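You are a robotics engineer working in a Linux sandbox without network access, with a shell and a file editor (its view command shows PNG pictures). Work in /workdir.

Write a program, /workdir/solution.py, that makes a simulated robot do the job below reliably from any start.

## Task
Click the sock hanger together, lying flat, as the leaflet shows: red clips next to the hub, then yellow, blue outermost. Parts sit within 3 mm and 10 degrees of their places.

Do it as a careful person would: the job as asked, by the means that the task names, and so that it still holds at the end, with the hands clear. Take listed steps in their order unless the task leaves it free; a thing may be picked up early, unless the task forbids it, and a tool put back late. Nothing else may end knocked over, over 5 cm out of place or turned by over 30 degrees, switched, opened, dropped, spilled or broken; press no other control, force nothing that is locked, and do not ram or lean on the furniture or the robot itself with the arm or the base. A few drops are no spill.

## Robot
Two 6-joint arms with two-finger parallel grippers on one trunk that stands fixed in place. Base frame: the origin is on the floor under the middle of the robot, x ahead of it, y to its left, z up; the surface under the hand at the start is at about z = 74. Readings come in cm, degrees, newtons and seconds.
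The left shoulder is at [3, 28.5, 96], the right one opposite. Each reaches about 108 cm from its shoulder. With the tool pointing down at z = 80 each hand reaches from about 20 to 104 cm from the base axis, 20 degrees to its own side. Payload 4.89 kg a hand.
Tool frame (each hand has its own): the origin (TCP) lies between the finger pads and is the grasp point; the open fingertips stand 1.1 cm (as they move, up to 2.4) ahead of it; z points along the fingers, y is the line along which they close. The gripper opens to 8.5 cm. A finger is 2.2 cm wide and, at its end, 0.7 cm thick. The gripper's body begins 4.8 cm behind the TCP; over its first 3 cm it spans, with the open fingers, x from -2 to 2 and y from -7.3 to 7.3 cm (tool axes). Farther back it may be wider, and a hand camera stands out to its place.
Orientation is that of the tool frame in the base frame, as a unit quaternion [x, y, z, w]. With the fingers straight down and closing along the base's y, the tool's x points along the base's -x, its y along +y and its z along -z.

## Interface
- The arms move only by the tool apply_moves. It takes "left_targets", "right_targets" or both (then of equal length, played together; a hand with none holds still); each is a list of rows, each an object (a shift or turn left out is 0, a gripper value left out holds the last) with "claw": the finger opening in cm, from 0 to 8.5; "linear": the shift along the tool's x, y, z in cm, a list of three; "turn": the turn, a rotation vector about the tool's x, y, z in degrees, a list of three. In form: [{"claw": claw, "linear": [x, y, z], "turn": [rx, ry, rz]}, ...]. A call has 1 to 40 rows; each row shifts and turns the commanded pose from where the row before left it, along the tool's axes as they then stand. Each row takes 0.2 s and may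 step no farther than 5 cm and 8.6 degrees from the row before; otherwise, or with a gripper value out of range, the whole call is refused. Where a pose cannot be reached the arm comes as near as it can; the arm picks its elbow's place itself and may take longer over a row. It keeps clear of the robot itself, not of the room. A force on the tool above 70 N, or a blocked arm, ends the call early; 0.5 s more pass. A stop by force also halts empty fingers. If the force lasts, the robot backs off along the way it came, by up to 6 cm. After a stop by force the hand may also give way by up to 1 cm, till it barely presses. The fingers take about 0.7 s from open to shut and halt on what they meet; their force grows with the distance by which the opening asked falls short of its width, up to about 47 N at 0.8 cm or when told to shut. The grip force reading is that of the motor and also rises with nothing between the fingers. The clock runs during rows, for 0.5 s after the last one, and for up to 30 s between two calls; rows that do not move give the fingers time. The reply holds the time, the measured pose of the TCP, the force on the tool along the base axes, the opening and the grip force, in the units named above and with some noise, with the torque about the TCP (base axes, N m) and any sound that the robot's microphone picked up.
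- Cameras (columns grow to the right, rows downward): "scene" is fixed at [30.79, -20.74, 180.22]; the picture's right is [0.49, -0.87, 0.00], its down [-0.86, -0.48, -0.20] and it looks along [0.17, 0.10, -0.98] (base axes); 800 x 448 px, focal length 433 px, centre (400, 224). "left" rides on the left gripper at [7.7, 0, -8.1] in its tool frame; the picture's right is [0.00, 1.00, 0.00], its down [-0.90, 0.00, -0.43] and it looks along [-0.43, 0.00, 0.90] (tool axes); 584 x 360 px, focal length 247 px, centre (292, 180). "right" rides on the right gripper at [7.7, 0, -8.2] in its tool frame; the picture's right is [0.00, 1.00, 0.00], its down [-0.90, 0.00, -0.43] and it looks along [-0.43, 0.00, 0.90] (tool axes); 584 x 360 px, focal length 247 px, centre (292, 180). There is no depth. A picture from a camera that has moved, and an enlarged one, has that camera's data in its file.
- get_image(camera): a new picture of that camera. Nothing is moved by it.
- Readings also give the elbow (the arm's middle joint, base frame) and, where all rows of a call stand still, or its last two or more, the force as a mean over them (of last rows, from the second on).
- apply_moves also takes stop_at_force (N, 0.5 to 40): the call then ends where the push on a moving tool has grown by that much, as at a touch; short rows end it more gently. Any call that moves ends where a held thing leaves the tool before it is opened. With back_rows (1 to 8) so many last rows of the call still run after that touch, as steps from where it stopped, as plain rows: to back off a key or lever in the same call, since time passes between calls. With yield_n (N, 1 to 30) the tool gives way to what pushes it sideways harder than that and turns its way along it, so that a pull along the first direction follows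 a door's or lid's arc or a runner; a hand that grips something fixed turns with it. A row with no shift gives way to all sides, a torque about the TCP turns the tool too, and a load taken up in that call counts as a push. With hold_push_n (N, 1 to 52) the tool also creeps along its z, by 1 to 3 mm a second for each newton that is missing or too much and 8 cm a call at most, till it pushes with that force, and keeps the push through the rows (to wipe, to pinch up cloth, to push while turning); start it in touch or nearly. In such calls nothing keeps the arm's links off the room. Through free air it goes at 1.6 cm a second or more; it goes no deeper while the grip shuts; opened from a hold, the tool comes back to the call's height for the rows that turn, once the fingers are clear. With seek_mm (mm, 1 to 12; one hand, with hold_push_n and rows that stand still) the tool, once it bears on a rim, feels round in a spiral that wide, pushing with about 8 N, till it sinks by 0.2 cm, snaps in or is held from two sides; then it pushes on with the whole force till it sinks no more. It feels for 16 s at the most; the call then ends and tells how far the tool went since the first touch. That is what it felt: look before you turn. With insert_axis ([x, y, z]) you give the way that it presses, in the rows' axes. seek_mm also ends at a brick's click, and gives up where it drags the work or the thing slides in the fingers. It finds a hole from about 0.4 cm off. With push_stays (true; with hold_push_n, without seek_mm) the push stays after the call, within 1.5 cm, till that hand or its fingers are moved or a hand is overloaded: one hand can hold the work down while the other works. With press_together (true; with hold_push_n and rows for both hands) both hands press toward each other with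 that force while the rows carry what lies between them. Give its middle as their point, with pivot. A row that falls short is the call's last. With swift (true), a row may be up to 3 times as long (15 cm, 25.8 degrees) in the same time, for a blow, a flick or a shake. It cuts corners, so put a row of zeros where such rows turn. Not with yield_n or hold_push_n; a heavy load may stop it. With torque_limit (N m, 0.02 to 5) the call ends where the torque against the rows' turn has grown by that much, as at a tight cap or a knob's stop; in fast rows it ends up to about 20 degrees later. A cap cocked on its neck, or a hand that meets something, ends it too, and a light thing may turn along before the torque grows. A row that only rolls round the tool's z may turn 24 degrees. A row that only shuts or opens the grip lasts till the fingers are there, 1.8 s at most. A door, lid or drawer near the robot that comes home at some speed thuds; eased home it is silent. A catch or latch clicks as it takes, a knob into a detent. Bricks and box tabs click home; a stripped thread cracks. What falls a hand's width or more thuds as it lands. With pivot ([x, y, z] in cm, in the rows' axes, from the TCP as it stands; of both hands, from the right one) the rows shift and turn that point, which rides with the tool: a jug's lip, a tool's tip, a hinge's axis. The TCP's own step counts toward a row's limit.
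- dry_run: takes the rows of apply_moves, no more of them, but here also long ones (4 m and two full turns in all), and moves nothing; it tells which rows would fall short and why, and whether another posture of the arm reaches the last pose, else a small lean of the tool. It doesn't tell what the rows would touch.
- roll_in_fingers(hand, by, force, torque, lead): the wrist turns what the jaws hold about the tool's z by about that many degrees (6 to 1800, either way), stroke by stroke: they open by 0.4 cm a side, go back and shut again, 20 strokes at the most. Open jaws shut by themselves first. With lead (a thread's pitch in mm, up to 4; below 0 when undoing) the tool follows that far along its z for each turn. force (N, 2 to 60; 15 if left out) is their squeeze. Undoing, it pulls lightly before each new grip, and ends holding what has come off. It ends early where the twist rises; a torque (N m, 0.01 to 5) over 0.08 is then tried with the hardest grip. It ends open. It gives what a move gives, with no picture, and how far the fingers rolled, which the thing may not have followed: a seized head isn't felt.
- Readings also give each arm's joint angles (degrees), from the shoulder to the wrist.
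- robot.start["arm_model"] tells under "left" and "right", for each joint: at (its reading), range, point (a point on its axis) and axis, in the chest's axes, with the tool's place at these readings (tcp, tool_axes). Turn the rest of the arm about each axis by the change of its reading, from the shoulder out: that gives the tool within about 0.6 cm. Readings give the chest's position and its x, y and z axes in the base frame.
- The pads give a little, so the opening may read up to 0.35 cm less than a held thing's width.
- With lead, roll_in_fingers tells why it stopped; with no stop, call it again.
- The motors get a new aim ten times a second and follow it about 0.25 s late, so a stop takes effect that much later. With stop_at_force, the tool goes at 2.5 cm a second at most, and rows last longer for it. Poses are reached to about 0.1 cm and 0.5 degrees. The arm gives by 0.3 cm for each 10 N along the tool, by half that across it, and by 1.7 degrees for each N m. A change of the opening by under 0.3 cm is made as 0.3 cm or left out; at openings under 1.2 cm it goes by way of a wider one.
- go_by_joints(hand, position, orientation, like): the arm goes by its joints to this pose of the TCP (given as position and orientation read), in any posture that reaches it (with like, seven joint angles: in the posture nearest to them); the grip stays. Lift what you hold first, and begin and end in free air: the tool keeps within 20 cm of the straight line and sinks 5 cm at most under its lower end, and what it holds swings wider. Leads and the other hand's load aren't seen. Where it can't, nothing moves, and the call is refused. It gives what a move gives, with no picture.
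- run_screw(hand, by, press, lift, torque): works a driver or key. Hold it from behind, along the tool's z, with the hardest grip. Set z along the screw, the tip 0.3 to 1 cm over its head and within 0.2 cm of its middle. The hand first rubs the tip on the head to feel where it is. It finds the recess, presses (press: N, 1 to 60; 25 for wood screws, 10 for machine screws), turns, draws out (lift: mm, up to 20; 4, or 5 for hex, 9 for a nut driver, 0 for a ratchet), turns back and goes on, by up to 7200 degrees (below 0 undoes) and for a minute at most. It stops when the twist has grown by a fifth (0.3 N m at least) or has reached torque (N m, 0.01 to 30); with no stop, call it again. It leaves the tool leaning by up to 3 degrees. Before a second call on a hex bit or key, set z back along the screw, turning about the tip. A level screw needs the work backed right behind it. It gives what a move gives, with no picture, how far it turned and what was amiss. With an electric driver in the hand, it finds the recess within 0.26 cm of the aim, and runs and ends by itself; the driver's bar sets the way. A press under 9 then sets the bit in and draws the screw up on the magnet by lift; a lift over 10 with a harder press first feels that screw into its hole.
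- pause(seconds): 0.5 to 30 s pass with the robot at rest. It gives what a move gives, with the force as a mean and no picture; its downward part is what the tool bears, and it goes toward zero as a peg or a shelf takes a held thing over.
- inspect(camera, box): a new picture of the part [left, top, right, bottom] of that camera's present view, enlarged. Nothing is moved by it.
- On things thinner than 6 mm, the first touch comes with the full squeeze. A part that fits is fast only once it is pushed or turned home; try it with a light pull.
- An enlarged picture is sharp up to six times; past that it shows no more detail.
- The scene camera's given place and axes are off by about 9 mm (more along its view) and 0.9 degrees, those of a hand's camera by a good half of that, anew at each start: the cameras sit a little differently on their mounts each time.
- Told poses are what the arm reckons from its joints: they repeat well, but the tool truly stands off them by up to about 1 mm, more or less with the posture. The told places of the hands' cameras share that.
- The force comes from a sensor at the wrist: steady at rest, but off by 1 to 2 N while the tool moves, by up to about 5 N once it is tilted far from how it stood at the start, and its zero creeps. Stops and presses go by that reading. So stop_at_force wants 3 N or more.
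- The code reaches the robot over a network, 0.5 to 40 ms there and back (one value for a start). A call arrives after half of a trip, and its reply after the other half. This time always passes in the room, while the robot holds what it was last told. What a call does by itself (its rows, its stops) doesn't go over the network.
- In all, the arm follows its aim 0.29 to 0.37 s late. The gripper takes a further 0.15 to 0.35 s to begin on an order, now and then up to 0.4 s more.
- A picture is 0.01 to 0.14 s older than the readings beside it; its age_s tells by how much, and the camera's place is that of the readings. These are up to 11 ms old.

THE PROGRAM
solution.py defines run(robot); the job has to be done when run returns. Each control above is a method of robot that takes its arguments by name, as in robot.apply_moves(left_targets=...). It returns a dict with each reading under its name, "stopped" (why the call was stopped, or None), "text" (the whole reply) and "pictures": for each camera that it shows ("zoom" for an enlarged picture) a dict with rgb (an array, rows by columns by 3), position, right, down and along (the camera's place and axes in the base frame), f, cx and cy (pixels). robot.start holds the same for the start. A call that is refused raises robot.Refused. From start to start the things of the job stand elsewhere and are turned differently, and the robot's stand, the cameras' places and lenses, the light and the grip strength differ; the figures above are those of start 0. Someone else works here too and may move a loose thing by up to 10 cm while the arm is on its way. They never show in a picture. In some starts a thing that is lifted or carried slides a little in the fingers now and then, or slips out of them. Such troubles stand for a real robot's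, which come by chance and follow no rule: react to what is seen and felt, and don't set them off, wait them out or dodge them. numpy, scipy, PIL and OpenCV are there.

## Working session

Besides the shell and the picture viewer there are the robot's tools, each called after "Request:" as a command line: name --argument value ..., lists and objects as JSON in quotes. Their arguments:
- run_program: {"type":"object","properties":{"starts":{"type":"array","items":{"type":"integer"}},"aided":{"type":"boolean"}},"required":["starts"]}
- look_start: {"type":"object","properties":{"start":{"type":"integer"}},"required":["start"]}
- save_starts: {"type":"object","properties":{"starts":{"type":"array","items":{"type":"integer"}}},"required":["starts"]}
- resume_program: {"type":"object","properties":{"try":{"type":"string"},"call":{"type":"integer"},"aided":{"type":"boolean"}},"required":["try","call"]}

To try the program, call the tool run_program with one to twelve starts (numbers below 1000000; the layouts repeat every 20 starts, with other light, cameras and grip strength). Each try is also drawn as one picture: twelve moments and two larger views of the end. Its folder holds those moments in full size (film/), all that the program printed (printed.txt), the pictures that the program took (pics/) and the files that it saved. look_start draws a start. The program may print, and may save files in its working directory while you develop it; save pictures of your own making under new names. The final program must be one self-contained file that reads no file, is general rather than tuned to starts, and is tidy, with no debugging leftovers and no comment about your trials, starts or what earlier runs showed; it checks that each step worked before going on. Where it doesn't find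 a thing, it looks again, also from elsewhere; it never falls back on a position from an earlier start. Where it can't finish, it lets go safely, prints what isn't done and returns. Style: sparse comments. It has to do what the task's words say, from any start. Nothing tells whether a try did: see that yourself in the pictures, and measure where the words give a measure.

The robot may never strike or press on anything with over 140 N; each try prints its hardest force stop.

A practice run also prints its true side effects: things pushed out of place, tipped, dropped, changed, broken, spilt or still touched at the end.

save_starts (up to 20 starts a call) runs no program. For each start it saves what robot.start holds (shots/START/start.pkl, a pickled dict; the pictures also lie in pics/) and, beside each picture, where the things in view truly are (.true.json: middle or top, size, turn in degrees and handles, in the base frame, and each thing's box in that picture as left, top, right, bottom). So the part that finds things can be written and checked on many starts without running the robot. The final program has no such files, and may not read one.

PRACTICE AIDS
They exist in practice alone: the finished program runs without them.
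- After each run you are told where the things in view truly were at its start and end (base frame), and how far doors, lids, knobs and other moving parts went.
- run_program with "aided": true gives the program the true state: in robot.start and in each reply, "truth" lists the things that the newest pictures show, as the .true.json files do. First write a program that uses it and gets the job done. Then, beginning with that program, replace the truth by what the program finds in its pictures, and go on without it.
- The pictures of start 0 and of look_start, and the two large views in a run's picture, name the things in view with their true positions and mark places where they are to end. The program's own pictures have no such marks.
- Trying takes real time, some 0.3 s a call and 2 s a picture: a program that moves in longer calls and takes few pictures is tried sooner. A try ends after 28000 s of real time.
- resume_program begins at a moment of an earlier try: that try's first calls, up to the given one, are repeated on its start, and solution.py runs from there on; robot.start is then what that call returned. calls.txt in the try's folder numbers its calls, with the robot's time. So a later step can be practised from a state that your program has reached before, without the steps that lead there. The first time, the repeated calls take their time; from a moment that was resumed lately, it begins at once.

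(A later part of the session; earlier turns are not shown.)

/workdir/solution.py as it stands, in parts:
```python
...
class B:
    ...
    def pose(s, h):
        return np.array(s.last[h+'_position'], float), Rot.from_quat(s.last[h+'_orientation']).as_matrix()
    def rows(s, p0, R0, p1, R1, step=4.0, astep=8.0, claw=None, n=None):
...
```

View /tmp/m.png

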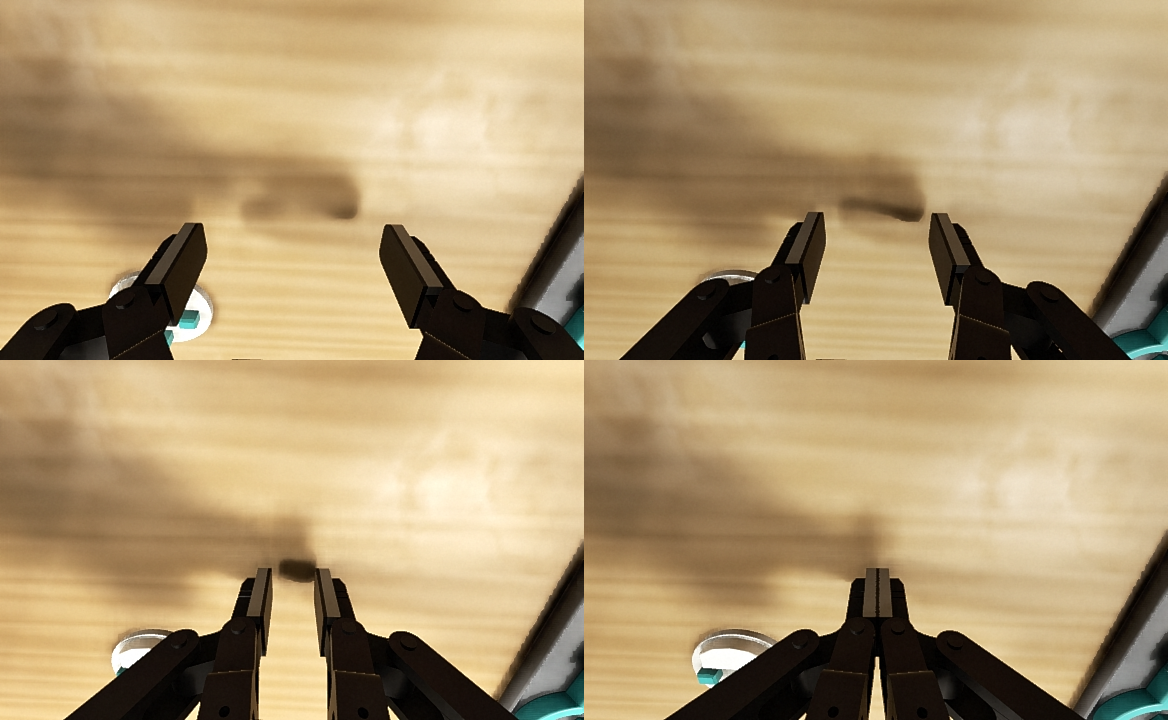

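```bash
cd /workdir; cat > dev/a_geom.py <<'E'
"""Clicks the sock hanger together. Lengths are in cm, forces in N; poses are 4x4 matrices."""
import cv2
import numpy as np
from numpy.linalg import inv, norm
from scipy.optimize import least_squares
from scipy.spatial.transform import Rotation

UP = np.array([0.0, 0.0, 1.0])
DOWN = np.diag([-1.0, 1.0, -1.0, 1.0])
DEG = np.pi / 180


def unit(v):
    v = np.asarray(v, float)
    return v / (norm(v, axis=-1, keepdims=True) + 1e-12)


def frame(p=(0, 0, 0), yaw=0.0, rot=None):
    T = np.eye(4)
    T[:3, 3] = p
    T[:3, :3] = Rotation.from_rotvec(UP * yaw * DEG).as_matrix() if rot is None else rot
    return T


def nudge(d):
    return frame(d[:3], rot=Rotation.from_rotvec(d[3:]).as_matrix())


def spin(axis, degrees):
    return frame(rot=Rotation.from_euler(axis, degrees, degrees=True).as_matrix())


def gap(T):
    return np.r_[T[:3, 3], Rotation.from_matrix(T[:3, :3]).as_rotvec()]


def at(T, points):
    return np.asarray(points, float) @ T[:3, :3].T + T[:3, 3]


def raised(T, dz):
    return frame((0, 0, dz)) @ T


def yaw_of(T):
    return np.arctan2(T[1, 0] - T[0, 1], T[0, 0] + T[1, 1]) / DEG


def tilt_of(T):
    return np.arccos(np.clip(T[2, 2], -1, 1)) / DEG


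def wrap(degrees):
    return (degrees + 180) % 360 - 180


def rect(x0, x1, y0, y1):
    (x0, x1), (y0, y1) = sorted((x0, x1)), sorted((y0, y1))
    return [(x0, y0), (x1, y0), (x1, y1), (x0, y1)]


# ---------------------------------------------------------------- shapes of the parts

class Shape:
    """Points on a part's edges, with the faces that meet there, and its convex pieces."""

    def __init__(self):
        self.rows, self.solids, self.outlines = [], [], []

    def edge(self, a, b, n1, n2, rounding=0.0, pitch=0.15):
        a, b = np.array(a, float), np.array(b, float)
        length = norm(b - a)
        n = max(1, round((length - 2 * rounding) / (pitch if length < 4 else 2 * pitch)))
        end = min(0.3, (rounding + 0.04) / length)
        for t in end + (1 - 2 * end) * (np.arange(n) + 0.5) / n:
            self.rows.append(np.r_[a + t * (b - a), unit(b - a), unit(n1), unit(n2), rounding])

    def ring(self, centre, radius, n1, n2, n, rounding=0.0, arc=(0, 360)):
        for a in (arc[0] + (arc[1] - arc[0]) * (np.arange(n) + 0.5) / n) * DEG:
            out = np.array([np.cos(a), np.sin(a), 0])
            faces = [unit(k[0] * out + k[1] * UP) for k in (n1, n2)]
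            self.rows.append(np.r_[centre + radius * out, np.cross(UP, out), faces[0], faces[1], rounding])

    def prism(self, poly, z0, z1, rounding=0.0, inset=0.0, edges='top bottom posts', roof=(0, 1)):
        low = np.c_[np.array(poly, float), np.full(len(poly), z0)]
        out = np.cross(unit(np.roll(low, -1, 0) - low), UP)
        before = np.roll(out, 1, 0)
        high = low + UP * (z1 - z0) - inset * (out + before) / (1 + (out * before).sum(1))[:, None]
        side = unit(out * (z1 - z0) + UP * inset)
        for i in range(len(low)):
            j = (i + 1) % len(low)
            if 'top' in edges:
                self.edge(high[i], high[j], out[i] * roof[0] + UP * roof[1], side[i], rounding)
            if 'bottom' in edges:
                self.edge(low[i], low[j], -UP, side[i], rounding)
            if 'posts' in edges:
                self.edge(low[i], high[i], side[i - 1], side[i], rounding)
        self.solids.append(np.r_[np.c_[side, (side * low).sum(1)], [[0, 0, 1, z1], [0, 0, -1, -z0]]])
        self.outlines.append(np.r_[low, high])

    def stud(self, x, y, hx, hy, z0, z1, z2, chamfer):
        base = rect(x - hx, x + hx, y - hy, y + hy)
        self.prism(base, z0, z1, roof=(z2 - z1, chamfer))
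        self.prism(base, z1, z2, inset=chamfer, edges='top')

    def eye(self, hx, hy, z0, z1):
        corners = np.array(rect(-hx, hx, -hy, hy))
        for a, b in zip(corners, np.roll(corners, -1, 0)):
            for z, face in ((z1, UP), (z0, -UP)):
                self.edge([*a, z], [*b, z], face, [*-(a + b), 0], pitch=0.07)

    def disc(self, radius, z0, z1, n, chamfer=0.0):
        self.ring(UP * z0, radius, (0, -1), (1, 0), n)
        self.ring(UP * (z1 - chamfer), radius, (1, 0), (1, 1) if chamfer else (0, 1), n)
        if chamfer:
            self.ring(UP * z1, radius - chamfer, (0, 1), (1, 1), n)
        a = np.arange(16) * np.pi / 8
        self.prism(radius * np.c_[np.cos(a), np.sin(a)], z0, z1 - chamfer, edges='')

    def finish(self, skin):
        rows = np.array(self.rows)
        self.point, self.along, self.n1, self.n2 = (rows[:, k:k + 3] for k in (0, 3, 6, 9))
        self.rounding = rows[:, 12]
        self.corners = np.concatenate(self.outlines)
        self.middle = (self.corners.min(0) + self.corners.max(0)) / 2
        self.skin = np.array(skin, float)
        return self


def hub_shape():
    s = Shape()
    s.disc(3.5, 0, 0.445, 72)
    s.disc(0.4, 0.445, 2.1, 12, 0.12)
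    studs = [(2.1, 0), (-2.1, 0), (0, 2.4)]
    for x, y in studs:
        s.stud(x, y, 0.6, 0.45, 0.445, 1.16, 1.35, 0.115)
    s.prism([(2, -1.4), (-2, -1.4), (-2, -2.6), (-1.07, -3.15), (0, -3.34), (1.07, -3.15), (2, -2.6)], 0.445, 1.42, 0.1)
    return s.finish([(x + d, y, 1.35) for x, y in studs for d in (-0.2, 0, 0.2)])


def arm_shape(side):
    s = Shape()
    s.prism(rect(-1.2 * side, 2 * side, -1.1, 1.1), 0.49, 1.4, 0.1)
    s.eye(0.65, 0.5, 0.49, 1.4)
    near, far = 1.6 * side, 15.8 * side
    s.prism(rect(near, far, -1.6, 1.08), 0, 0.46, 0.1, edges='bottom')
    s.edge((near, -1.6, 0.46), (far, -1.6, 0.46), UP, (0, -1, 0), 0.1)
    s.edge((far, -1.6, 0.46), (far, 0.3, 0.46), UP, (side, 0, 0), 0.1)
    s.edge((near, -1.6, 0.46), (near, -1.1, 0.46), UP, (-side, 0, 0), 0.1)
    s.prism(rect(1.9 * side, far, 0.32, 1.08), 0, 1.35, 0.1, edges='top posts')
    for x in (5, 9.5, 14):
        s.stud(x * side, -0.8, 0.354, 0.354, 0.46, 1.035, 1.19, 0.1)
    return s.finish([(x * side, y, 0.46) for x in (-0.9, 1.2, 3.3, 7.2, 11.7, 15) for y in (-0.6, 0.7)])


def hook_shape():
    s = Shape()
    s.prism(rect(-1.15, 1.15, -1.15, 1.6), 0.49, 1.4, 0.1)
    s.eye(0.65, 0.5, 0.49, 1.4)
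    s.prism(rect(-0.49, 0.49, 1.5, 5.08), 0.03, 1.14, 0.1)
    for z, k in ((0, -1), (1.14, 1)):
        s.ring((0, 7.2, z), 2.9, (1, 0), (0, k), 50, 0.1, (-75, 170))
        s.ring((0, 7.2, z), 2.0, (-1, 0), (0, k), 40, 0.1, (-80, 170))
    arc = np.linspace(-90, 174, 12) * DEG
    for a, b in zip(arc, arc[1:]):
        piece = ((2.05, a), (2.9, a), (2.9, b), (2.05, b))
        s.prism([(r * np.cos(t), 7.2 + r * np.sin(t)) for r, t in piece], 0, 1.14, edges='')
    return s.finish([(2.45 * np.cos(t), 7.2 + 2.45 * np.sin(t), 1.14) for t in arc[:-1]] + [(0, y, 1.14) for y in (1, 2, 3)])


def cover_shape():
    s = Shape()
    s.disc(2.7, 0, 1.01, 72, 0.2)
    return s.finish([(x, y, 1) for x in (-1.3, 0, 1.3) for y in (-1.3, 0, 1.3)])


def clip_shape():
    s = Shape()
    s.prism(rect(-0.9, 0.9, -1.2, 0.85), 0.47, 1.16, 0.1)
    s.eye(0.4, 0.4, 0.47, 1.16)
    s.prism([(0.895, -1.1), (-0.895, -1.1), (-0.895, -4.82), (-0.54, -7), (0.54, -7), (0.895, -4.82)], 0, 1.16)
    for k in (1, -1):
        for z, face in ((1.16, UP), (0, -UP)):
            s.edge((0.466 * k, -1.1, z), (0.25 * k, -3.3, z), face, (-k, 0, 0))
    s.ring((0, -3.6, 1.16), 0.32, (1, 0), (0, 1), 12)
    return s.finish([(x, y, 1.16) for x in (-0.6, 0.6) for y in (0.6, -0.7, -2.5, -3.5, -4.5)])


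SHAPES = {'hub': hub_shape(), 'left arm': arm_shape(-1), 'right arm': arm_shape(1),
          'hook': hook_shape(), 'cover': cover_shape(), 'clip': clip_shape()}


def tip(width):
    """How far the fingertips stand ahead of the TCP at this opening."""
    return np.sqrt(5.75 ** 2 - (width / 2 - 0.55) ** 2) - 3.32


def gripper_shape(width):
    s, end = Shape(), tip(width)
    for k in (1, -1):
        s.prism(rect(-1.1, 1.1, k * width / 2, k * (width / 2 + 0.75)), end - 4, end, edges='')
        s.prism(rect(-0.9, 0.9, k * (width / 2 + 0.7), k * (width / 2 + 1.5)), end - 4, end - 0.6, edges='')
    s.prism(rect(-2.2, 2.2, -7.5, 7.5), -14, end - 3.9, edges='')
    return s


def blocked(points, eye, solids, grow=0.0):
    """Which of the points the solids hide from the eye."""
    hit, ray = np.zeros(len(points), bool), eye - points
    for planes in solids:
        room, rate = planes[:, 3] + grow - points @ planes[:, :3].T, ray @ planes[:, :3].T
        t = room / np.where(np.abs(rate) < 1e-9, 1e-9, rate)
        hit |= np.where(rate < 0, t, 0).max(1) < np.where(rate >= 0, t, 1).min(1)
    return hit


E
cat > dev/b_vis.py <<'E'
# ---------------------------------------------------------------- seeing

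def tint(rgb, colour):
    """How strongly pixels show a colour; near zero or below for wood and grey."""
    r, g, b = np.moveaxis(np.asarray(rgb, np.float32), -1, 0)
    light = np.maximum(np.maximum(r, g), b) + 25
    if colour == 'teal':
        return (g - r - np.maximum(b - g, 0) - np.maximum(g - b, 0) / 2) / light
    if colour == 'blue':
        return (np.minimum(b - r, 2 * (b - g))) / light
    if colour == 'red':
        return (r - g - np.abs(g - b)) / light
    if colour == 'yellow':
        return (g - b - 1.5 * np.abs(r - g)) / light
    return np.log(b + 20) / 2


class View:
    """A picture with its camera's pose, and the shapes that stand in the way."""

    def __init__(self, picture, fix, blockers=()):
        self.rgb, self.f = picture['rgb'], picture['f']
        self.centre = np.array([picture['cx'], picture['cy']]) - 0.5
        axes = np.array([picture['right'], picture['down'], picture['along']]).T
        self.told = frame(picture['position'], rot=Rotation.from_matrix(axes).as_matrix())
        self.pose = self.told @ fix
        self.blockers = list(blockers)
        c = self.rgb.astype(np.float32)
        self.tones = cv2.GaussianBlur(np.dstack(
            [c.mean(2), 1.5 * (c[..., 0] - c[..., 1]), 1.5 * (c[..., 2] - c[..., :2].mean(2))]), (0, 0), 0.8)

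    def pixel(self, in_camera):
        return self.f * in_camera[..., :2] / np.maximum(in_camera[..., 2:], 0.5) + self.centre

    def project(self, points):
        return self.pixel(at(inv(self.pose), points))

    def scale(self, point):
        return self.f / max(1.0, at(inv(self.pose), point)[2])

    def shows(self, points, blockers=()):
        u, (h, w) = self.project(points), self.rgb.shape[:2]
        ok = (u[:, 0] > 4) & (u[:, 0] < w - 5) & (u[:, 1] > 4) & (u[:, 1] < h - 5)
        for shape, pose in [*self.blockers, *blockers]:
            back = inv(pose)
            ok[ok] = ~blocked(at(back, points[ok]), at(back, self.pose[:3, 3]), shape.solids, 0.08)
        return ok

    def edges(self, shape, pose, blockers=()):
        """The edge points that should show: in the part's frame, in the picture, and their normals there."""
        to_camera = inv(self.pose) @ pose
        eye = inv(to_camera)[:3, 3]
        sight = unit(eye - shape.point)
        f1, f2 = (sight * shape.n1).sum(1), (sight * shape.n2).sum(1)
        rim, ridge = (f1 > 0) != (f2 > 0), unit(shape.n1 + shape.n2)
        ok = (np.maximum(f1, f2) > 0.12) & (rim | (shape.rounding == 0))
        ok[ok] = ~blocked((shape.point + 0.03 * ridge + 0.02 * sight)[ok], eye, shape.solids)
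        graze = unit(np.cross(shape.along, sight))
        graze *= np.sign((graze * ridge).sum(1))[:, None]
        points = shape.point + shape.rounding[:, None] * (graze - shape.n1 - shape.n2)
        ok[ok] = self.shows(at(pose, points[ok]), blockers)
        u = self.pixel(at(to_camera, points[ok]))
        t = unit(self.pixel(at(to_camera, (points + 0.01 * shape.along)[ok])) - u)
        return points[ok], u, np.c_[-t[:, 1], t[:, 0]]

    def steps(self, u, normal, reach):
        """Offset and strength of the likeliest step in tone along each normal."""
        k = int(np.ceil(reach)) + 2
        s, side = np.arange(-k, k + 1.0), normal[:, ::-1] * (-1, 1)
        profile = 0
        for shift in (-2, 0, 2):
            grid = ((u + shift * side)[:, None] + s[:, None] * normal[:, None]).astype(np.float32)
            profile = profile + cv2.remap(self.tones, grid, None, cv2.INTER_LINEAR, borderMode=cv2.BORDER_REPLICATE)
        slope = norm(profile[:, 2:] - profile[:, :-2], axis=2) / 6
        a, b, c, s = slope[:, :-2], slope[:, 1:-1], slope[:, 2:], s[2:-2]
        merit = np.where((b >= a) & (b > c) & (b > 2), np.sqrt(b) * np.exp(-(s / reach) ** 2), 0)
        pick = np.arange(len(u)), merit.argmax(1)
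        a, b, c = a[pick], b[pick], c[pick]
        return s[pick[1]] + np.clip((a - c) / 2 / np.minimum(a - 2 * b + c, -1e-6), -0.5, 0.5), b * (merit[pick] > 0)

    def colour_at(self, shape, pose, blockers=()):
        points = at(pose, shape.skin)
        u = np.round(self.project(points[self.shows(points, blockers)])).astype(int)
        return np.median(self.rgb[u[:, 1], u[:, 0]], axis=0) if len(u) else None

    def scan(self, shape, guess, shifts, turns, grain, blockers=(), keep=3):
        """The poses, among these shifts and turns of a guess, whose edges best match the picture."""
        blur = max(0.8, 0.5 * grain * self.scale(at(guess, shape.middle)))
        smooth = cv2.GaussianBlur(self.tones, (0, 0), blur)
        gx, gy = (cv2.Sobel(smooth, cv2.CV_32F, *d) * (blur + 0.6) / 8 for d in ((1, 0), (0, 1)))
        tensor = np.dstack([(gx * gx - gy * gy).sum(2), 2 * (gx * gy).sum(2)])
        found = []
        for turn in turns:
            pose = turn @ guess
            points, _, n = self.edges(shape, pose, blockers)
            if len(points) < 20:
                continue
            every = slice(None, None, 1 + len(points) // 250)
            points, n = at(pose, points[every]), n[every]
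            grid = self.project(points[None] + shifts[:, None]).astype(np.float32)
            t = cv2.remap(tensor, grid, None, cv2.INTER_LINEAR)
            across = t[..., 0] * (n[:, 0] ** 2 - n[:, 1] ** 2) + t[..., 1] * 2 * n[:, 0] * n[:, 1]
            across = np.sqrt(np.maximum(across, 0))
            merit = (across / (across + 10)).mean(1)
            found += [(merit[k], frame(shifts[k]) @ pose) for k in np.argsort(-merit)[:12]]
        best = []
        for _, pose in sorted(found, key=lambda item: -item[0]):
            if all(norm(at(pose, shape.corners) - at(other, shape.corners), axis=1).mean() > 2.5 * grain for other in best):
                best.append(pose)
            if len(best) == keep:
                break
        return best

    def fit(self, shape, pose, prior, spread, blockers=(), reaches=(0.2, 0.14, 0.1, 0.07, 0.05, 0.05)):
        """Pulls a pose onto the picture's edges; spread says how far it may leave the prior."""
        stiff = np.diag(np.asarray(spread, float) ** -2)
        for reach in reaches:
            points, u, n = self.edges(shape, pose, blockers)
            if len(points) < 20:
                return Match(pose, 0.0, np.zeros((6, 6)), len(points))
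            to_camera = inv(self.pose) @ pose
            q = at(to_camera, points)
            k = self.f / np.median(q[:, 2])
            offset, strength = self.steps(u, n, max(1.5, reach * k))
            pull = (np.c_[n, -(n * q[:, :2]).sum(1) / q[:, 2]] * self.f / q[:, 2:]) @ to_camera[:3, :3]
            J, move, soft = np.c_[pull, np.cross(points, pull)], np.zeros(6), max(0.7, 0.3 * reach * k)
            for power in (0.5, 0.5, 1, 2, 2):
                w = np.minimum(strength / 12, 1) / (1 + ((offset - J @ move) / soft) ** 2) ** power / (3 * soft) ** 2
                info = J.T @ (w[:, None] * J)
                move = np.linalg.solve(info + stiff, J.T @ (w * offset) - stiff @ gap(inv(prior) @ pose))
            pose = pose @ nudge(move)
        agree = (strength > 0) & (np.abs(offset - J @ move) < max(1.0, 0.025 * k))
        return Match(pose, agree.mean(), info, len(points))

    def find(self, shape, guess, span=0.8, yaws=(0, -3, 3), spread=(2, 2, 0.15, 0.02, 0.02, 0.3), blockers=()):
        """The best match for a part that lies about as guessed."""
        middle = at(guess, shape.middle)
        grain = max(0.1, span / 12, 1.5 / self.scale(middle))
        line = np.arange(-np.ceil(span / grain), np.ceil(span / grain) + 1) * grain
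        shifts = np.array([(x, y, 0) for x in line for y in line])
        turns = [frame(middle, yaw) @ frame(-middle) for yaw in yaws]
        reaches = (2 * grain, 1.4 * grain, grain, 0.1, 0.07, 0.05, 0.05)
        matches = [self.fit(shape, pose, pose, spread, blockers, reaches)
                   for pose in self.scan(shape, guess, shifts, turns, grain, blockers)]
        return max(matches, key=lambda m: m.score, default=Match(guess, 0.0, np.zeros((6, 6)), 0))


class Match:
    def __init__(self, pose, score, info, count):
        self.pose, self.score, self.info, self.count = pose, score, info, count


E
cat > dev/c_hand.py <<'E'
# ---------------------------------------------------------------- moving

class Failed(Exception):
    pass


def tool_at(p, yaw=0.0):
    return frame(p, yaw) @ DOWN


class Hand:
    def __init__(self, robot, name):
        self.robot, self.name = robot, name
        self.fix = np.eye(4)
        self.read(robot.start)
        self.aim = self.pose
        picture = robot.start['pictures'][name]
        self.mount = inv(self.pose) @ View(picture, self.fix).told
        self.lens = picture['f'], np.array([picture['cx'], picture['cy']]), picture['rgb'].shape[1::-1]

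        model = robot.start['arm_model'][name]
        points, axes = np.array(model['point']), np.array(model['axis'])
        self.base = points[0] + robot.start['chest position']
        self.offset = (np.array(model['tcp']) - points[0]) @ axes[1]
        planar = [p - axes[1] * (p @ axes[1]) for p in points]
        self.span = norm(planar[3] - planar[1]) + norm(planar[4] - planar[3])
        self.wrist = (np.array(model['tcp']) - planar[4] - axes[1] * (np.array(model['tcp']) @ axes[1]))
        self.wrist = norm(self.wrist[:2]), -self.wrist[2]
        self.roll_limit = min(np.abs(model['range'][-1])) - 8
        self.roll_zero = 0.0
        self.roll_zero = self.roll(self.pose) - model['at'][-1] * np.sign(axes[-1][2])

    def read(self, reply):
        self.reply = reply
        quat = reply[self.name + '_orientation']
        self.pose = frame(reply[self.name + '_position'], rot=Rotation.from_quat(quat).as_matrix())
        self.width = reply[self.name + '_gripper_width']
        self.force = np.array(reply[self.name + '_wrist_force'])
        return reply

    def heading(self, p):
        d = p[:2] - self.base[:2]
        return (np.arctan2(d[1], d[0]) - np.arcsin(np.clip(self.offset / norm(d), -1, 1))) / DEG

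    def roll(self, pose):
        """The last joint's turn from the middle of its range, with the tool pointing down."""
        return wrap(yaw_of(pose @ DOWN) - self.heading(pose[:3, 3]) - self.roll_zero)

    def spare_reach(self, p):
        d = np.asarray(p) - self.base
        out = np.sqrt(np.maximum(d[..., 0] ** 2 + d[..., 1] ** 2 - self.offset ** 2, 0)) - self.wrist[0]
        return 0.98 * self.span - np.hypot(out, d[..., 2] + self.wrist[1])

    def reaches(self, pose):
        return self.spare_reach(pose[:3, 3]) > 0 and abs(self.roll(pose)) < self.roll_limit

    def between(self, a, b, shares):
        """Poses on the way from a to b, turning the way round that the last joint allows."""
        yaw_a, yaw_b = yaw_of(a @ DOWN), yaw_of(b @ DOWN)
        turn = self.roll(b) - self.roll(a) + self.heading(b[:3, 3]) - self.heading(a[:3, 3])
        lean_a, lean_b = (gap(inv(tool_at(T[:3, 3], yaw)) @ T) for T, yaw in ((a, yaw_a), (b, yaw_b)))
        return [tool_at(a[:3, 3] + t * (b[:3, 3] - a[:3, 3]), yaw_a + t * turn) @ nudge(lean_a + t * (lean_b - lean_a))
                for t in shares]

    def path(self, goals, step):
        poses = [self.aim]
        for goal in goals:
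            marks = self.between(poses[-1], goal, np.linspace(0, 1, 5))
            moves = np.array([gap(inv(a) @ b) for a, b in zip(marks, marks[1:])])
            rows = max(norm(moves[:, :3], axis=1).sum() / step, norm(moves[:, 3:], axis=1).sum() / (6.5 * DEG))
            t = np.linspace(0, 1, int(np.ceil(rows)) + 2)[1:]
            poses += self.between(poses[-1], goal, t - 0.25 * np.sin(2 * np.pi * t) / (2 * np.pi))
        return poses[1:]

    def play(self, poses, claw=None, **options):
        for first in range(0, len(poses), 40):
            rows, start = [], self.aim
            for pose in poses[first:first + 40]:
                d = gap(inv(self.aim) @ pose)
                rows.append({'linear': d[:3].tolist(), 'turn': (d[3:] / DEG).tolist()})
                if claw is not None:
                    rows[-1]['claw'] = float(claw)
                self.aim = pose
            reply = self.read(self.robot.apply_moves(**{self.name + '_targets': rows}, **options))
            if reply['stopped']:
                self.aim = self.pose
                return reply
        return reply

    def move(self, *goals, claw=None, step=3.5):
        """Moves through free air and comes to rest; says whether it got there."""
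        reply = self.play(self.path(goals, step) + [goals[-1]] * 2, claw)
        miss = gap(inv(self.aim) @ self.pose)
        there = norm(miss[:3]) < 0.5 and norm(miss[3:]) < 2 * DEG
        self.aim = self.aim @ nudge(miss * (0.3 if there else 1))
        return there and not reply['stopped']

    def feel(self, goal, newtons, step=0.25):
        """Moves slowly until it is there or meets this force; says whether it met it."""
        n = int(np.ceil(norm(goal[:3, 3] - self.aim[:3, 3]) / step + 0.01))
        poses = self.between(self.aim, goal, np.linspace(0, 1, n + 1)[1:])
        return bool(self.play(poses, stop_at_force=newtons)['stopped'])

    def grip(self, width):
        return self.play([self.aim] * 3, width)

    def look(self, points=None, blockers=()):
        """A picture from this hand's camera, enlarged to the given points."""
        if points is None:
            reply = self.robot.get_image(camera=self.name)
            picture = reply['pictures'][self.name]
        else:
            f, centre, size = self.lens
            q = at(inv(self.pose @ self.mount @ self.fix), points)
            u = np.clip(f * q[:, :2] / np.maximum(q[:, 2:], 1) + centre, 0, size)
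            half = np.array(size) / 2 * np.clip(((np.ptp(u, axis=0) + 10) / size).max(), 1 / 6, 1)
            middle = np.clip((u.min(0) + u.max(0)) / 2, half, size - half)
            reply = self.robot.inspect(camera=self.name, box=[round(v) for v in (*(middle - half), *(middle + half))])
            picture = reply['pictures']['zoom']
        view = View(picture, self.fix, blockers)
        view.tool = view.told @ inv(self.mount)
        view.blockers.append((gripper_shape(self.width), view.tool))
        return view


E
cat > dev/dbg.py <<'E'

# ================= development hooks
import os as _os, pickle as _pickle, time as _time
_N=[0]
def overlay(view,items,name):
    img=cv2.resize(view.rgb,None,fx=1.5,fy=1.5,interpolation=cv2.INTER_CUBIC)
    for (shape,pose,bl),col in zip(items,[(255,0,255),(255,128,0),(0,0,255)]*4):
        for q in view.edges(shape,pose,bl)[1]:
            cv2.circle(img,tuple(np.round(((q+0.5)*1.5-0.5)*8).astype(int)),7,col,-1,cv2.LINE_AA,3)
    _N[0]+=1
    cv2.imwrite('ov%03d_%s.jpg'%(_N[0],name.replace(' ','_')),img[...,::-1])
def f3(T): 
    g=gap(T); return '%s %s'%(np.round(g[:3],3),np.round(g[3:]/DEG,2))
def tell(h,tag):
    r=h.reply
    extra=[l for l in r['text'].split('\n') if not l.startswith(('left','right','chest','time'))]
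    print(tag,'t',r['time'],r[h.name+'_position'],'aimz %.2f'%h.aim[2,3],'F',r[h.name+'_wrist_force'],'M',r[h.name+'_moment'],'w',h.width,r[h.name+'_finger_force'],extra)
E
cat > dev/e5.py <<'E'
def calibrate(hand,hub):
    shape=SHAPES['hub']; seen=[]
    for yaw,ahead,z in ((0,3,10),(-70,5,5),(70,5,5),(0,0,5)):
        hand.move(tool_at(hub[:3,3]+at(frame(yaw=yaw),(ahead,0,z+2.4)),yaw),claw=8.5)
        v=hand.look(at(hub,shape.corners*1.25))
        m=v.find(shape,hub,1.5,(0,-4,4),(2,2,.6,.03,.03,.3))
        print('cal',m.score,f3(m.pose)); overlay(v,[(shape,m.pose,())],'cal')
        seen.append((v.told,inv(v.pose)@m.pose,m.info))
    def err(x):
        o=hub@nudge(np.r_[x[6:8],0,0,0,x[8]])
        out=[x[:6]/[1,1,1,.02,.02,.02]]
        for told,M,H in seen:
            C=inv(H+np.eye(6)*1e-2)+np.diag([.02,.02,.02,.001,.001,.001])**2
            out.append(np.linalg.cholesky(inv(C)).T@gap(inv(told@nudge(x[:6])@M)@o))
        return np.concatenate(out)
    r=least_squares(err,np.zeros(9)); print(np.round(r.x,4),np.round(r.fun,1))
    hand.fix=nudge(r.x[:6]); return hub@nudge(np.r_[r.x[6:8],0,0,0,r.x[8]])
def run(robot):
    T={}
    for t in robot.start['truth']: T.setdefault(t['name'],t)
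    L,R=Hand(robot,'left'),Hand(robot,'right')
    print(L.span,L.wrist,L.offset,L.roll_zero,R.offset,R.roll_zero)
    R.move(tool_at((45,-50,105)))
    def tp(n,kind):
        t=T[n]; return frame(t['centre'],t['yaw'])@frame(-SHAPES[kind].middle)
    hub=tp('hanger hub','hub'); hub[2,3]=74
    hub=calibrate(L,hub)
    def pick(h,kind,pose,grasp,w,width):
        shape=SHAPES[kind]
        g=pose@grasp
        h.move(raised(h.aim,max(0,84-h.aim[2,3])),raised(g,6),claw=w)
        v=h.look(at(pose,shape.corners)); m=v.find(shape,pose,spread=(2,2,.5,.05,.05,.3)); print('pick',kind,m.score,m.count,f3(inv(pose)@m.pose)); overlay(v,[(shape,m.pose,())],'pick')
        pose=frame((*m.pose[:2,3],pose[2,3]),yaw_of(m.pose)); g=pose@grasp
        h.move(raised(g,1.8)); h.feel(g,6); tell(h,'down'); h.grip(0); tell(h,'shut')
        held=inv(h.pose)@pose
        h.move(raised(g,4)); tell(h,'up')
        return held
    # move the hub
    G=tool_at((0,0,0.6+tip(5.4)),90)
    held=pick(L,'hub',hub,G,6.8,5.4)
    new=frame((48,4,74),-60)
    L.move(raised(new@G,3),raised(new@G,0.6)); L.feel(raised(new@G,-0.5),4); tell(L,'set'); L.grip(7); hub=new
    jobs=[('right arm','right hanger arm',tool_at((1.3,0,0.6+tip(2.2)),0),3.6,frame((2.1,0,0)),(3,0,3),'hub'),
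          ('left arm','left hanger arm',tool_at((-1.3,0,0.6+tip(2.2)),0),3.6,frame((-2.1,0,0)),(-7,0,3),'hub'),
          ('hook','hanger hook',tool_at((0,0.5,0.6+tip(2.3)),90),3.7,frame((0,2.4,0)),(0,2.5,3),'hub'),
          ('cover','hub cover',tool_at((0,0,0.25+tip(5.4)),90),6.8,frame((0,0,1.4)),(0,5,2),'hub'),
          ('clip','red sock clip',tool_at((0,-0.5,0.6+tip(1.8)),90),3.2,frame((7.1,-0.8,0)),(2.2,0,3),'right arm'),
          ('clip','blue sock clip',tool_at((0,-0.5,0.6+tip(1.8)),90),3.2,frame((-7.1,-0.8,0)),(2.2,0,3),'left arm')]
    mounted={'hub':np.eye(4)}
    for kind,name,G,w,seat,off,ref in jobs:
        h=L; shape=SHAPES[kind]; pose=tp(name,kind); pose[2,3]=74.5
        if kind=='left arm': off=(-3,0,3); G=tool_at((-1.3,0,0.6+tip(2.2)),180 if h.reaches(pose@tool_at((-1.3,0,3),180)) else 0)
        held=pick(h,kind,pose,G,w,0)
        goal=hub@seat@inv(held)
        h.move(raised(h.aim,1),hub@frame(off)@seat@inv(held))
        bl=[(SHAPES[k],hub@s) for k,s in mounted.items() if k!=ref]
        rp=hub@mounted[ref]
        v=h.look(np.r_[at(hub@seat,rect(-4,4,-4,4)@np.eye(2,3)),at(h.pose@held,rect(-2.5,2.5,-2.5,2.5)@np.eye(2,3))])
        mh=v.find(shape,v.tool@held,0.5,(0,),(.5,.5,.3,.05,.05,.05)); held2=inv(v.tool)@mh.pose
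        mt=v.find(SHAPES[ref],rp,blockers=bl+[(shape,mh.pose)],spread=(2,2,.1,.01,.01,.3))
        print('hover',kind,mh.score,mh.count,f3(inv(held)@held2),'target',mt.score,mt.count,f3(inv(rp)@mt.pose))
        overlay(v,[(shape,mh.pose,()),(SHAPES[ref],mt.pose,bl+[(shape,mh.pose)])],'hover')
        hub=frame((*mt.pose[:2,3],74),yaw_of(mt.pose))@inv(mounted[ref])
        g=hub@seat@inv(held2); g=tool_at(g[:3,3],yaw_of(g@DOWN)); g[:3,3]+=(hub@seat)[:3,3]-at(g@held2,(0,0,0))
        h.move(raised(g,3),raised(g,1.3)); print('seat z',g[2,3],'miss',np.round(h.pose[:3,3]-g[:3,3],2))
        for k in range(22):
            r=h.play([raised(h.aim,-0.2 if k<3 else -0.12)]); tell(h,'  dz %.2f'%(h.pose[2,3]-g[2,3]))
            if h.force[2]>45 or r['stopped']: break
        h.play([raised(h.pose,0)]); h.grip(w-0.6); tell(h,'open'); h.move(raised(g,5))
        mounted[kind]=seat
        v=h.look(at(hub@seat,rect(-4,4,-4,4)@np.eye(2,3))); m=v.find(shape,hub@seat,blockers=[(SHAPES[k],hub@s) for k,s in mounted.items() if k!=kind]); print('after',m.score,f3(inv(hub@seat)@m.pose)); overlay(v,[(shape,m.pose,())],'after')
E
cat dev/a_geom.py dev/b_vis.py dev/c_hand.py dev/dbg.py dev/e5.py > solution.py; python3 -c "import solution"
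```

```text
(no output)
```

Request:
run_program --starts '[3]' --aided true

```text
start 3: the program ran to its end; ended at 233 s after 187 calls; force stops 0; side effects: none; picture: runs/007_start3/film.png
truly, at the start (base frame, cm): hanger hub middle [56.1, 5.8, 75.0], turned -95.0 degrees; left hanger arm middle [51.7, 46.0, 75.2], turned 0.0 degrees; right hanger arm middle [51.3, 40.6, 75.2], turned 0.0 degrees; hanger hook middle [57.4, 34.7, 75.2], turned -90.0 degrees; hub cover middle [44.0, 34.8, 75.0], turned -90.0 degrees; red sock clip middle [59.2, -17.3, 75.1], turned -91.0 degrees; yellow sock clip middle [46.1, -27.4, 75.1], turned -91.0 degrees; blue sock clip middle [46.1, -22.2, 75.1], turned -91.0 degrees; red sock clip middle [59.0, -27.7, 75.1], turned -91.0 degrees; yellow sock clip middle [46.2, -17.0, 75.1], turned -91.0 degrees; blue sock clip middle [59.1, -22.5, 75.1], turned -91.0 degrees; grey clip tray middle [51.4, -22.3, 74.5], turned -91.0 degrees; grey arm tray middle [51.5, 40.0, 74.5], turned -90.0 degrees; sock hanger leaflet middle [82.7, 3.5, 87.3], turned -91.0 degrees
truly, at the end (base frame, cm): hanger hub middle [48.0, 3.2, 75.1], turned -60.0 degrees; left hanger arm middle [45.5, 7.2, 76.1], turned -64.0 degrees; right hanger arm middle [50.9, 40.6, 75.2], turned 0.0 degrees; hanger hook middle [53.9, 6.6, 74.7], turned -60.0 degrees; hub cover middle [48.1, 9.3, 75.9], turned -75.0 degrees; red sock clip middle [48.8, -4.2, 74.6], turned -54.0 degrees; yellow sock clip middle [46.1, -27.4, 75.1], turned -91.0 degrees; blue sock clip middle [41.3, 7.0, 75.5], turned -58.0 degrees; red sock clip middle [59.0, -27.7, 75.1], turned -91.0 degrees; yellow sock clip middle [46.2, -17.0, 75.1], turned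 -91.0 degrees; blue sock clip middle [59.1, -22.5, 75.1], turned -91.0 degrees; grey clip tray middle [51.4, -22.3, 74.5], turned -91.0 degrees; grey arm tray middle [51.5, 40.0, 74.5], turned -90.0 degrees; sock hanger leaflet middle [82.7, 3.5, 87.3], turned -91.0 degrees

  dz 0.01 t 198.8 [50.78, -2.67, 77.08] aimz 75.73 F [-3.3, 3.0, 29.6] M [0.0, 0.29, -0.01] w 1.79 49.7 []
  dz 0.01 t 199.6 [50.79, -2.68, 77.08] aimz 75.61 F [-3.9, 3.5, 32.2] M [-0.01, 0.28, -0.01] w 1.79 50.1 []
  dz -0.02 t 200.4 [50.81, -2.67, 77.05] aimz 75.49 F [-3.8, 4.0, 33.3] M [0.0, 0.3, -0.01] w 1.79 49.2 []
open t 202.6 [50.81, -2.68, 77.11] aimz 77.05 F [0.4, 0.1, 0.1] M [-0.03, 0.05, 0.02] w 2.59 0.0 []
after 0.9431818181818182 [0.081 0.034 0.04 ] [-0.1   0.04 -0.14]
pick clip 0.9555555555555556 225 [-0.048  0.004  0.018] [-0.09  0.   -0.03]
down t 210.9 [48.74, -22.24, 77.56] aimz 77.52 F [0.2, -0.1, 0.1] M [-0.01, 0.04, 0.04] w 3.2 0.0 []
shut t 212.7 [48.74, -22.24, 77.56] aimz 77.52 F [0.2, -0.5, 0.4] M [0.03, 0.05, 0.03] w 1.79 49.8 []
up t 214.3 [48.75, -22.21, 81.51] aimz 81.52 F [-0.2, 0.0, -0.5] M [-0.01, 0.0, 0.01] w 1.79 49.5 []
hover clip 0.9354838709677419 124 [0.045 0.046 0.029] [ 3.88  0.12 -0.23] target 0.2753623188405797 69 [0.913 0.132 0.002] [ 0.    0.02 -3.11]
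seat z 77.03285781909265 miss [ 0.01 -0.02  1.71]
  dz 1.70 t 220.4 [43.25, 8.44, 78.73] aimz 78.26 F [-3.4, 1.7, 16.1] M [0.1, 0.01, 0.06] w 1.79 49.8 []
  dz 1.58 t 221.2 [43.29, 8.43, 78.61] aimz 78.06 F [-4.5, 1.8, 18.3] M [0.11, -0.06, 0.06] w 1.79 49.0 []
  dz 1.53 t 222.0 [43.3, 8.4, 78.56] aimz 77.86 F [-5.2, 1.8, 22.9] M [0.21, 0.01, 0.08] w 1.79 49.7 []
  dz 1.52 t 222.8 [43.29, 8.39, 78.55] aimz 77.74 F [-5.0, 0.0, 23.4] M [0.12, 0.05, 0.05] w 1.79 50.2 []
  dz 1.47 t 223.5 [43.27, 8.38, 78.5] aimz 77.62 F [-3.8, -0.4, 24.6] M [0.14, -0.03, 0.04] w 1.79 49.6 []
  dz 1.42 t 224.3 [43.31, 8.37, 78.45] aimz 77.50 F [-5.9, 0.5, 28.5] M [0.12, 0.09, 0.03] w 1.79 49.9 []
  dz 1.42 t 225.1 [43.32, 8.38, 78.45] aimz 77.38 F [-4.4, 1.5, 31.3] M [0.06, 0.09, 0.0] w 1.79 50.3 []
  dz 1.41 t 225.9 [43.33, 8.38, 78.44] aimz 77.26 F [-4.7, 2.1, 33.9] M [0.05, 0.15, -0.01] w 1.79 50.2 []
  dz 1.41 t 226.7 [43.34, 8.38, 78.44] aimz 77.14 F [-5.0, 2.2, 36.4] M [0.05, 0.17, -0.01] w 1.79 49.5 []
  dz 1.41 t 227.5 [43.35, 8.38, 78.44] aimz 77.02 F [-6.2, 3.1, 41.9] M [0.06, 0.21, -0.03] w 1.79 49.7 []
  dz 1.41 t 228.2 [43.36, 8.38, 78.44] aimz 76.90 F [-6.6, 3.3, 44.5] M [0.08, 0.26, -0.04] w 1.79 49.4 []
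  dz 1.41 t 229.0 [43.37, 8.37, 78.44] aimz 76.78 F [-7.2, 3.9, 47.2] M [0.04, 0.26, -0.05] w 1.79 50.0 []
open t 231.8 [43.39, 8.36, 78.47] aimz 78.44 F [0.0, 0.1, 0.1] M [-0.03, 0.0, 0.02] w 2.59 0.1 []
after 0.3374233128834356 [0.092 0.329 0.075] [ 0.03 -0.02  0.45]
```

```bash
cd /workdir; sed -e 's/ M \[[^]]*\]//' runs/007_start3/printed.txt | cut -c1-170 | awk 'NR<=48 || /pick|hover|after|seat|click|heard|sound/ || (NR>72 && NR<100)'; ls runs/007_start3
```

```text
81.70094276645341 (np.float64(9.993344376266121), np.float64(24.21)) -13.378532000000002 0.05843236575125044 13.396915000000002 0.0054132390005392494
cal 0.8855218855218855 [55.912  5.982 73.812] [ -0.15   0.62 -95.33]
cal 0.8316151202749141 [56.129  5.938 73.855] [  0.5    0.42 -95.38]
cal 0.9044368600682594 [55.892  5.832 73.83 ] [ -0.79   0.16 -95.3 ]
cal 0.9019607843137255 [55.946  5.932 73.773] [ -0.14   0.61 -95.37]
[-0.0521 -0.0202 -0.1654 -0.0097 -0.0024 -0.0085 -0.0342 -0.0798  0.0006] [-0.1 -0.  -0.2 -0.5 -0.1 -0.4 -0.   0.1  0.  -0.2  0.  -0.  -0.3 -0.5
 -0.7  0.1  0.1  0.2  0.4 -0.4  0.1  0.3 -0.  -0.3 -0.1  0.9  0.3 -0.3
 -0.   0.1]
pick hub 0.9335548172757475 301 [0.002 0.019 0.028] [0.06 0.02 0.02]
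down t 24.6 [56.08, 5.79, 76.67] aimz 76.61 F [0.0, 0.0, 0.3] w 6.85 0.0 []
shut t 26.8 [56.07, 5.87, 76.68] aimz 76.61 F [0.1, 0.0, 0.0] w 5.41 49.8 []
up t 28.4 [56.06, 5.81, 80.69] aimz 80.64 F [0.2, -0.1, -0.7] w 5.41 49.0 []
set t 31.9 [48.06, 3.92, 77.69] aimz 77.69 F [0.3, 0.1, 0.2] w 0.8 19.9 ["stopped in row 1 (left hand): the force on the tool changed by as much as was asked; the command
pick right arm 0.9671361502347418 213 [-0.124 -0.024 -0.047] [-0.19 -0.17  0.15]
down t 41.7 [45.23, 40.86, 77.47] aimz 77.50 F [0.2, 0.3, 0.2] w 3.6 0.0 []
shut t 43.5 [45.23, 40.86, 77.48] aimz 77.50 F [0.1, 0.3, 0.3] w 2.21 50.0 []
up t 44.7 [45.19, 40.86, 81.48] aimz 81.48 F [-0.3, 0.2, -0.4] w 0.0 38.8 ['stopped in row 5 (left hand): the held thing left the tool; the commanded pose is now the meas
hover right arm 0.3898305084745763 59 [ 0.51  -0.354 -0.019] [-0.03  0.1   0.19] target 0.8491379310344828 232 [0.023 0.172 0.027] [-0.04  0.06  0.29]
seat z 76.99605981655834 miss [0.05 0.01 1.27]
  dz 1.05 t 51.8 [50.04, 1.7, 78.05] aimz 78.09 F [0.2, 0.0, 0.3] w 0.0 39.8 []
  dz 0.85 t 52.6 [50.06, 1.72, 77.85] aimz 77.89 F [-0.2, 0.2, 0.5] w 0.0 39.5 []
  dz 0.73 t 53.4 [50.03, 1.71, 77.73] aimz 77.69 F [0.0, 0.2, 0.5] w 0.0 39.3 []
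  dz 0.72 t 54.2 [50.03, 1.7, 77.72] aimz 77.57 F [-1.1, 1.1, 6.2] w 0.0 38.8 []
  dz 0.72 t 55.0 [50.04, 1.73, 77.72] aimz 77.45 F [-1.3, 1.6, 7.6] w 0.0 39.5 []
  dz 0.72 t 55.8 [50.06, 1.74, 77.72] aimz 77.33 F [-0.8, 1.8, 9.8] w 0.0 39.6 []
  dz 0.71 t 56.5 [50.06, 1.77, 77.71] aimz 77.21 F [1.9, 0.9, 7.7] w 0.0 38.9 []
  dz 0.71 t 57.3 [50.08, 1.76, 77.71] aimz 77.09 F [-2.0, 4.4, 22.7] w 0.0 38.8 []
  dz 0.71 t 58.1 [50.1, 1.73, 77.71] aimz 76.97 F [-2.3, 4.3, 18.7] w 0.0 39.1 []
  dz 0.71 t 58.9 [50.1, 1.76, 77.71] aimz 76.85 F [1.5, 2.6, 17.6] w 0.0 39.4 []
  dz 0.70 t 59.7 [50.1, 1.76, 77.7] aimz 76.73 F [-2.3, 6.6, 24.4] w 0.0 39.0 []
  dz 0.70 t 60.5 [50.1, 1.74, 77.7] aimz 76.61 F [-3.1, 6.7, 27.3] w 0.0 39.1 []
  dz 0.70 t 61.2 [50.1, 1.78, 77.7] aimz 76.49 F [-2.5, 5.1, 28.0] w 0.0 39.2 []
  dz 0.70 t 62.0 [50.11, 1.79, 77.7] aimz 76.37 F [-3.0, 7.1, 31.7] w 0.0 39.1 []
  dz 0.70 t 62.8 [50.11, 1.8, 77.7] aimz 76.25 F [-6.2, 9.7, 39.2] w 0.0 39.2 []
  dz 0.70 t 63.6 [50.13, 1.81, 77.7] aimz 76.13 F [-7.0, 10.2, 45.6] w 0.0 38.9 []
open t 66.2 [50.13, 1.84, 77.68] aimz 77.70 F [-0.2, 0.3, 1.0] w 3.01 0.2 []
after 0.32222222222222224 [ 0.199 -0.848  0.   ] [ 0.01 -0.   -0.14]
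pick left arm 0.9528301886792453 212 [-0.176 -0.026 -0.037] [-0.15  0.35  0.04]
down t 81.3 [57.59, 46.26, 77.52] aimz 77.50 F [0.1, -0.1, 0.3] w 3.6 0.0 []
shut t 83.1 [57.58, 46.25, 77.53] aimz 77.50 F [0.3, 0.4, 0.2] w 2.24 49.8 []
up t 84.7 [57.48, 46.2, 81.45] aimz 81.49 F [0.2, -0.1, -0.7] w 2.24 50.2 []
hover left arm 0.3783783783783784 111 [-0.279 -0.459 -0.015] [-0.05 -0.28 -0.66] target 0.45933014354066987 209 [-0.047 -0.951  0.024] [ 0.03  0.01 -0.24]
seat z 77.04595881008463 miss [ 0.1  -0.06  1.78]
  dz 1.78 t 91.4 [46.35, 6.44, 78.83] aimz 78.29 F [-3.6, 3.2, 16.3] w 2.24 49.9 []
  dz 1.77 t 92.2 [46.35, 6.44, 78.82] aimz 78.09 F [-1.9, 1.3, 19.4] w 2.24 49.1 []
  dz 1.76 t 93.0 [46.36, 6.44, 78.81] aimz 77.89 F [-3.5, 2.3, 24.9] w 2.24 49.5 []
  dz 1.76 t 93.8 [46.36, 6.44, 78.81] aimz 77.77 F [-4.5, 2.7, 27.9] w 2.24 49.8 []
  dz 1.75 t 94.6 [46.37, 6.43, 78.8] aimz 77.65 F [-5.2, 3.5, 32.7] w 2.24 50.1 []
after 0.4485294117647059 [-0.314 -0.007 -0.043] [0.01 0.02 1.84]
pick hook 0.9607843137254902 204 [-0.034 -0.064 -0.02 ] [ 0.39 -0.23  0.08]
hover hook 1.0 94 [-0.025  0.055 -0.067] [ 1.25 -0.35 -0.04] target 0.4962962962962963 135 [0.266 0.144 0.006] [ 0.01 -0.03  0.05]
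seat z 77.08599976560149 miss [ 0.05 -0.    1.26]
  dz 0.09 t 129.6 [50.14, 4.9, 77.18] aimz 76.82 F [-0.8, 0.6, 7.5] w 2.27 49.1 []
  dz 0.09 t 130.4 [50.15, 4.89, 77.18] aimz 76.70 F [-1.9, 1.2, 10.4] w 2.27 50.0 []
  dz 0.08 t 131.2 [50.15, 4.89, 77.17] aimz 76.58 F [-0.4, -0.5, 14.3] w 2.27 49.9 []
  dz 0.08 t 131.9 [50.15, 4.85, 77.17] aimz 76.46 F [-3.4, 2.3, 17.7] w 2.27 50.1 []
  dz 0.08 t 132.7 [50.14, 4.85, 77.17] aimz 76.34 F [-1.4, 0.1, 19.3] w 2.27 49.6 []
  dz 0.07 t 133.5 [50.15, 4.85, 77.16] aimz 76.22 F [-1.8, 0.6, 21.8] w 2.27 49.7 []
  dz 0.07 t 134.3 [50.15, 4.85, 77.16] aimz 76.10 F [-2.2, 0.7, 24.4] w 2.27 49.9 []
  dz 0.07 t 135.1 [50.17, 4.85, 77.16] aimz 75.98 F [-3.3, 1.5, 28.8] w 2.27 50.0 []
  dz -0.05 t 135.9 [50.15, 4.85, 77.04] aimz 75.86 F [-4.4, 1.9, 29.1] w 2.27 49.8 ['heard: snap']
  dz -0.05 t 136.7 [50.16, 4.84, 77.04] aimz 75.74 F [-3.8, 1.7, 31.1] w 2.27 49.7 []
  dz -0.06 t 137.4 [50.17, 4.84, 77.03] aimz 75.62 F [-4.3, 2.0, 33.2] w 2.27 49.4 []
  dz -0.06 t 138.2 [50.18, 4.83, 77.03] aimz 75.50 F [-5.3, 2.6, 36.4] w 2.27 49.3 []
open t 140.6 [50.18, 4.83, 77.03] aimz 77.03 F [0.3, 0.1, 0.2] w 3.17 0.1 []
after 0.7354838709677419 [ 0.073  0.054 -0.008] [-0.06 -0.05  0.01]
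pick cover 0.9512195121951219 164 [-0.058 -0.144  0.033] [-0.06 -0.02  0.  ]
down t 149.5 [43.89, 34.86, 76.76] aimz 76.76 F [-0.1, 0.1, -0.1] w 6.88 0.1 []
shut t 151.3 [43.88, 34.85, 76.8] aimz 76.76 F [-0.2, 0.0, 0.1] w 5.41 49.2 []
up t 152.9 [43.88, 34.87, 80.77] aimz 80.77 F [0.3, -0.1, -0.8] w 5.41 49.1 []
hover cover 0.967741935483871 93 [-0.004 -0.038  0.029] [-0.15 -0.03  0.  ] target 0.675 120 [ 0.071  0.045 -0.013] [-0.09 -0.01 -0.11]
seat z 77.67065433583181 miss [-0.05 -0.07  2.13]
  dz 2.13 t 159.2 [47.67, 3.4, 79.8] aimz 79.60 F [-4.9, 1.7, 24.7] w 5.41 49.1 []
  dz 2.13 t 160.0 [47.68, 3.39, 79.8] aimz 79.40 F [-5.8, 2.4, 29.6] w 5.41 49.4 []
  dz 2.13 t 160.8 [47.69, 3.38, 79.8] aimz 79.20 F [-7.1, 3.3, 34.8] w 5.41 49.7 []
  dz 2.12 t 161.6 [47.71, 3.38, 79.79] aimz 79.08 F [-7.4, 3.4, 37.0] w 5.41 49.2 []
  dz 2.13 t 162.4 [47.69, 3.37, 79.8] aimz 78.96 F [-8.3, 4.3, 41.8] w 5.41 49.7 []
  dz 2.13 t 163.2 [47.71, 3.36, 79.8] aimz 78.84 F [-9.1, 4.7, 44.4] w 5.41 48.9 []
  dz 2.13 t 163.9 [47.73, 3.35, 79.8] aimz 78.72 F [-9.4, 4.8, 46.8] w 5.41 49.5 []
after 0.19727891156462585 [-0.416  0.252 -0.01 ] [-0.01 -0.02 -3.  ]
pick clip 0.96 225 [-0.117 -0.03   0.075] [-0.54  0.07 -0.03]
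hover clip 0.9421487603305785 121 [0.052 0.018 0.036] [ 0.2  -0.23  0.07] target 0.2982456140350877 57 [-0.459  0.408 -0.001] [ 0.   -0.    5.81]
seat z 77.06598301129644 miss [0.03 0.01 1.32]
after 0.9431818181818182 [0.081 0.034 0.04 ] [-0.1   0.04 -0.14]
pick clip 0.9555555555555556 225 [-0.048  0.004  0.018] [-0.09  0.   -0.03]
hover clip 0.9354838709677419 124 [0.045 0.046 0.029] [ 3.88  0.12 -0.23] target 0.2753623188405797 69 [0.913 0.132 0.002] [ 0.    0.02 -3.11]
seat z 77.03285781909265 miss [ 0.01 -0.02  1.71]
after 0.3374233128834356 [0.092 0.329 0.075] [ 0.03 -0.02  0.45]
calls.txt
film
film.png
ov001_cal.jpg
ov002_cal.jpg
ov003_cal.jpg
ov004_cal.jpg
ov005_pick.jpg
ov006_pick.jpg
ov007_hover.jpg
ov008_after.jpg
ov009_pick.jpg
ov010_hover.jpg
ov011_after.jpg
ov012_pick.jpg
ov013_hover.jpg
ov014_after.jpg
ov015_pick.jpg
ov016_hover.jpg
ov017_after.jpg
ov018_pick.jpg
ov019_hover.jpg
ov020_after.jpg
ov021_pick.jpg
ov022_hover.jpg
ov023_after.jpg
pics
printed.txt
solution.py
```

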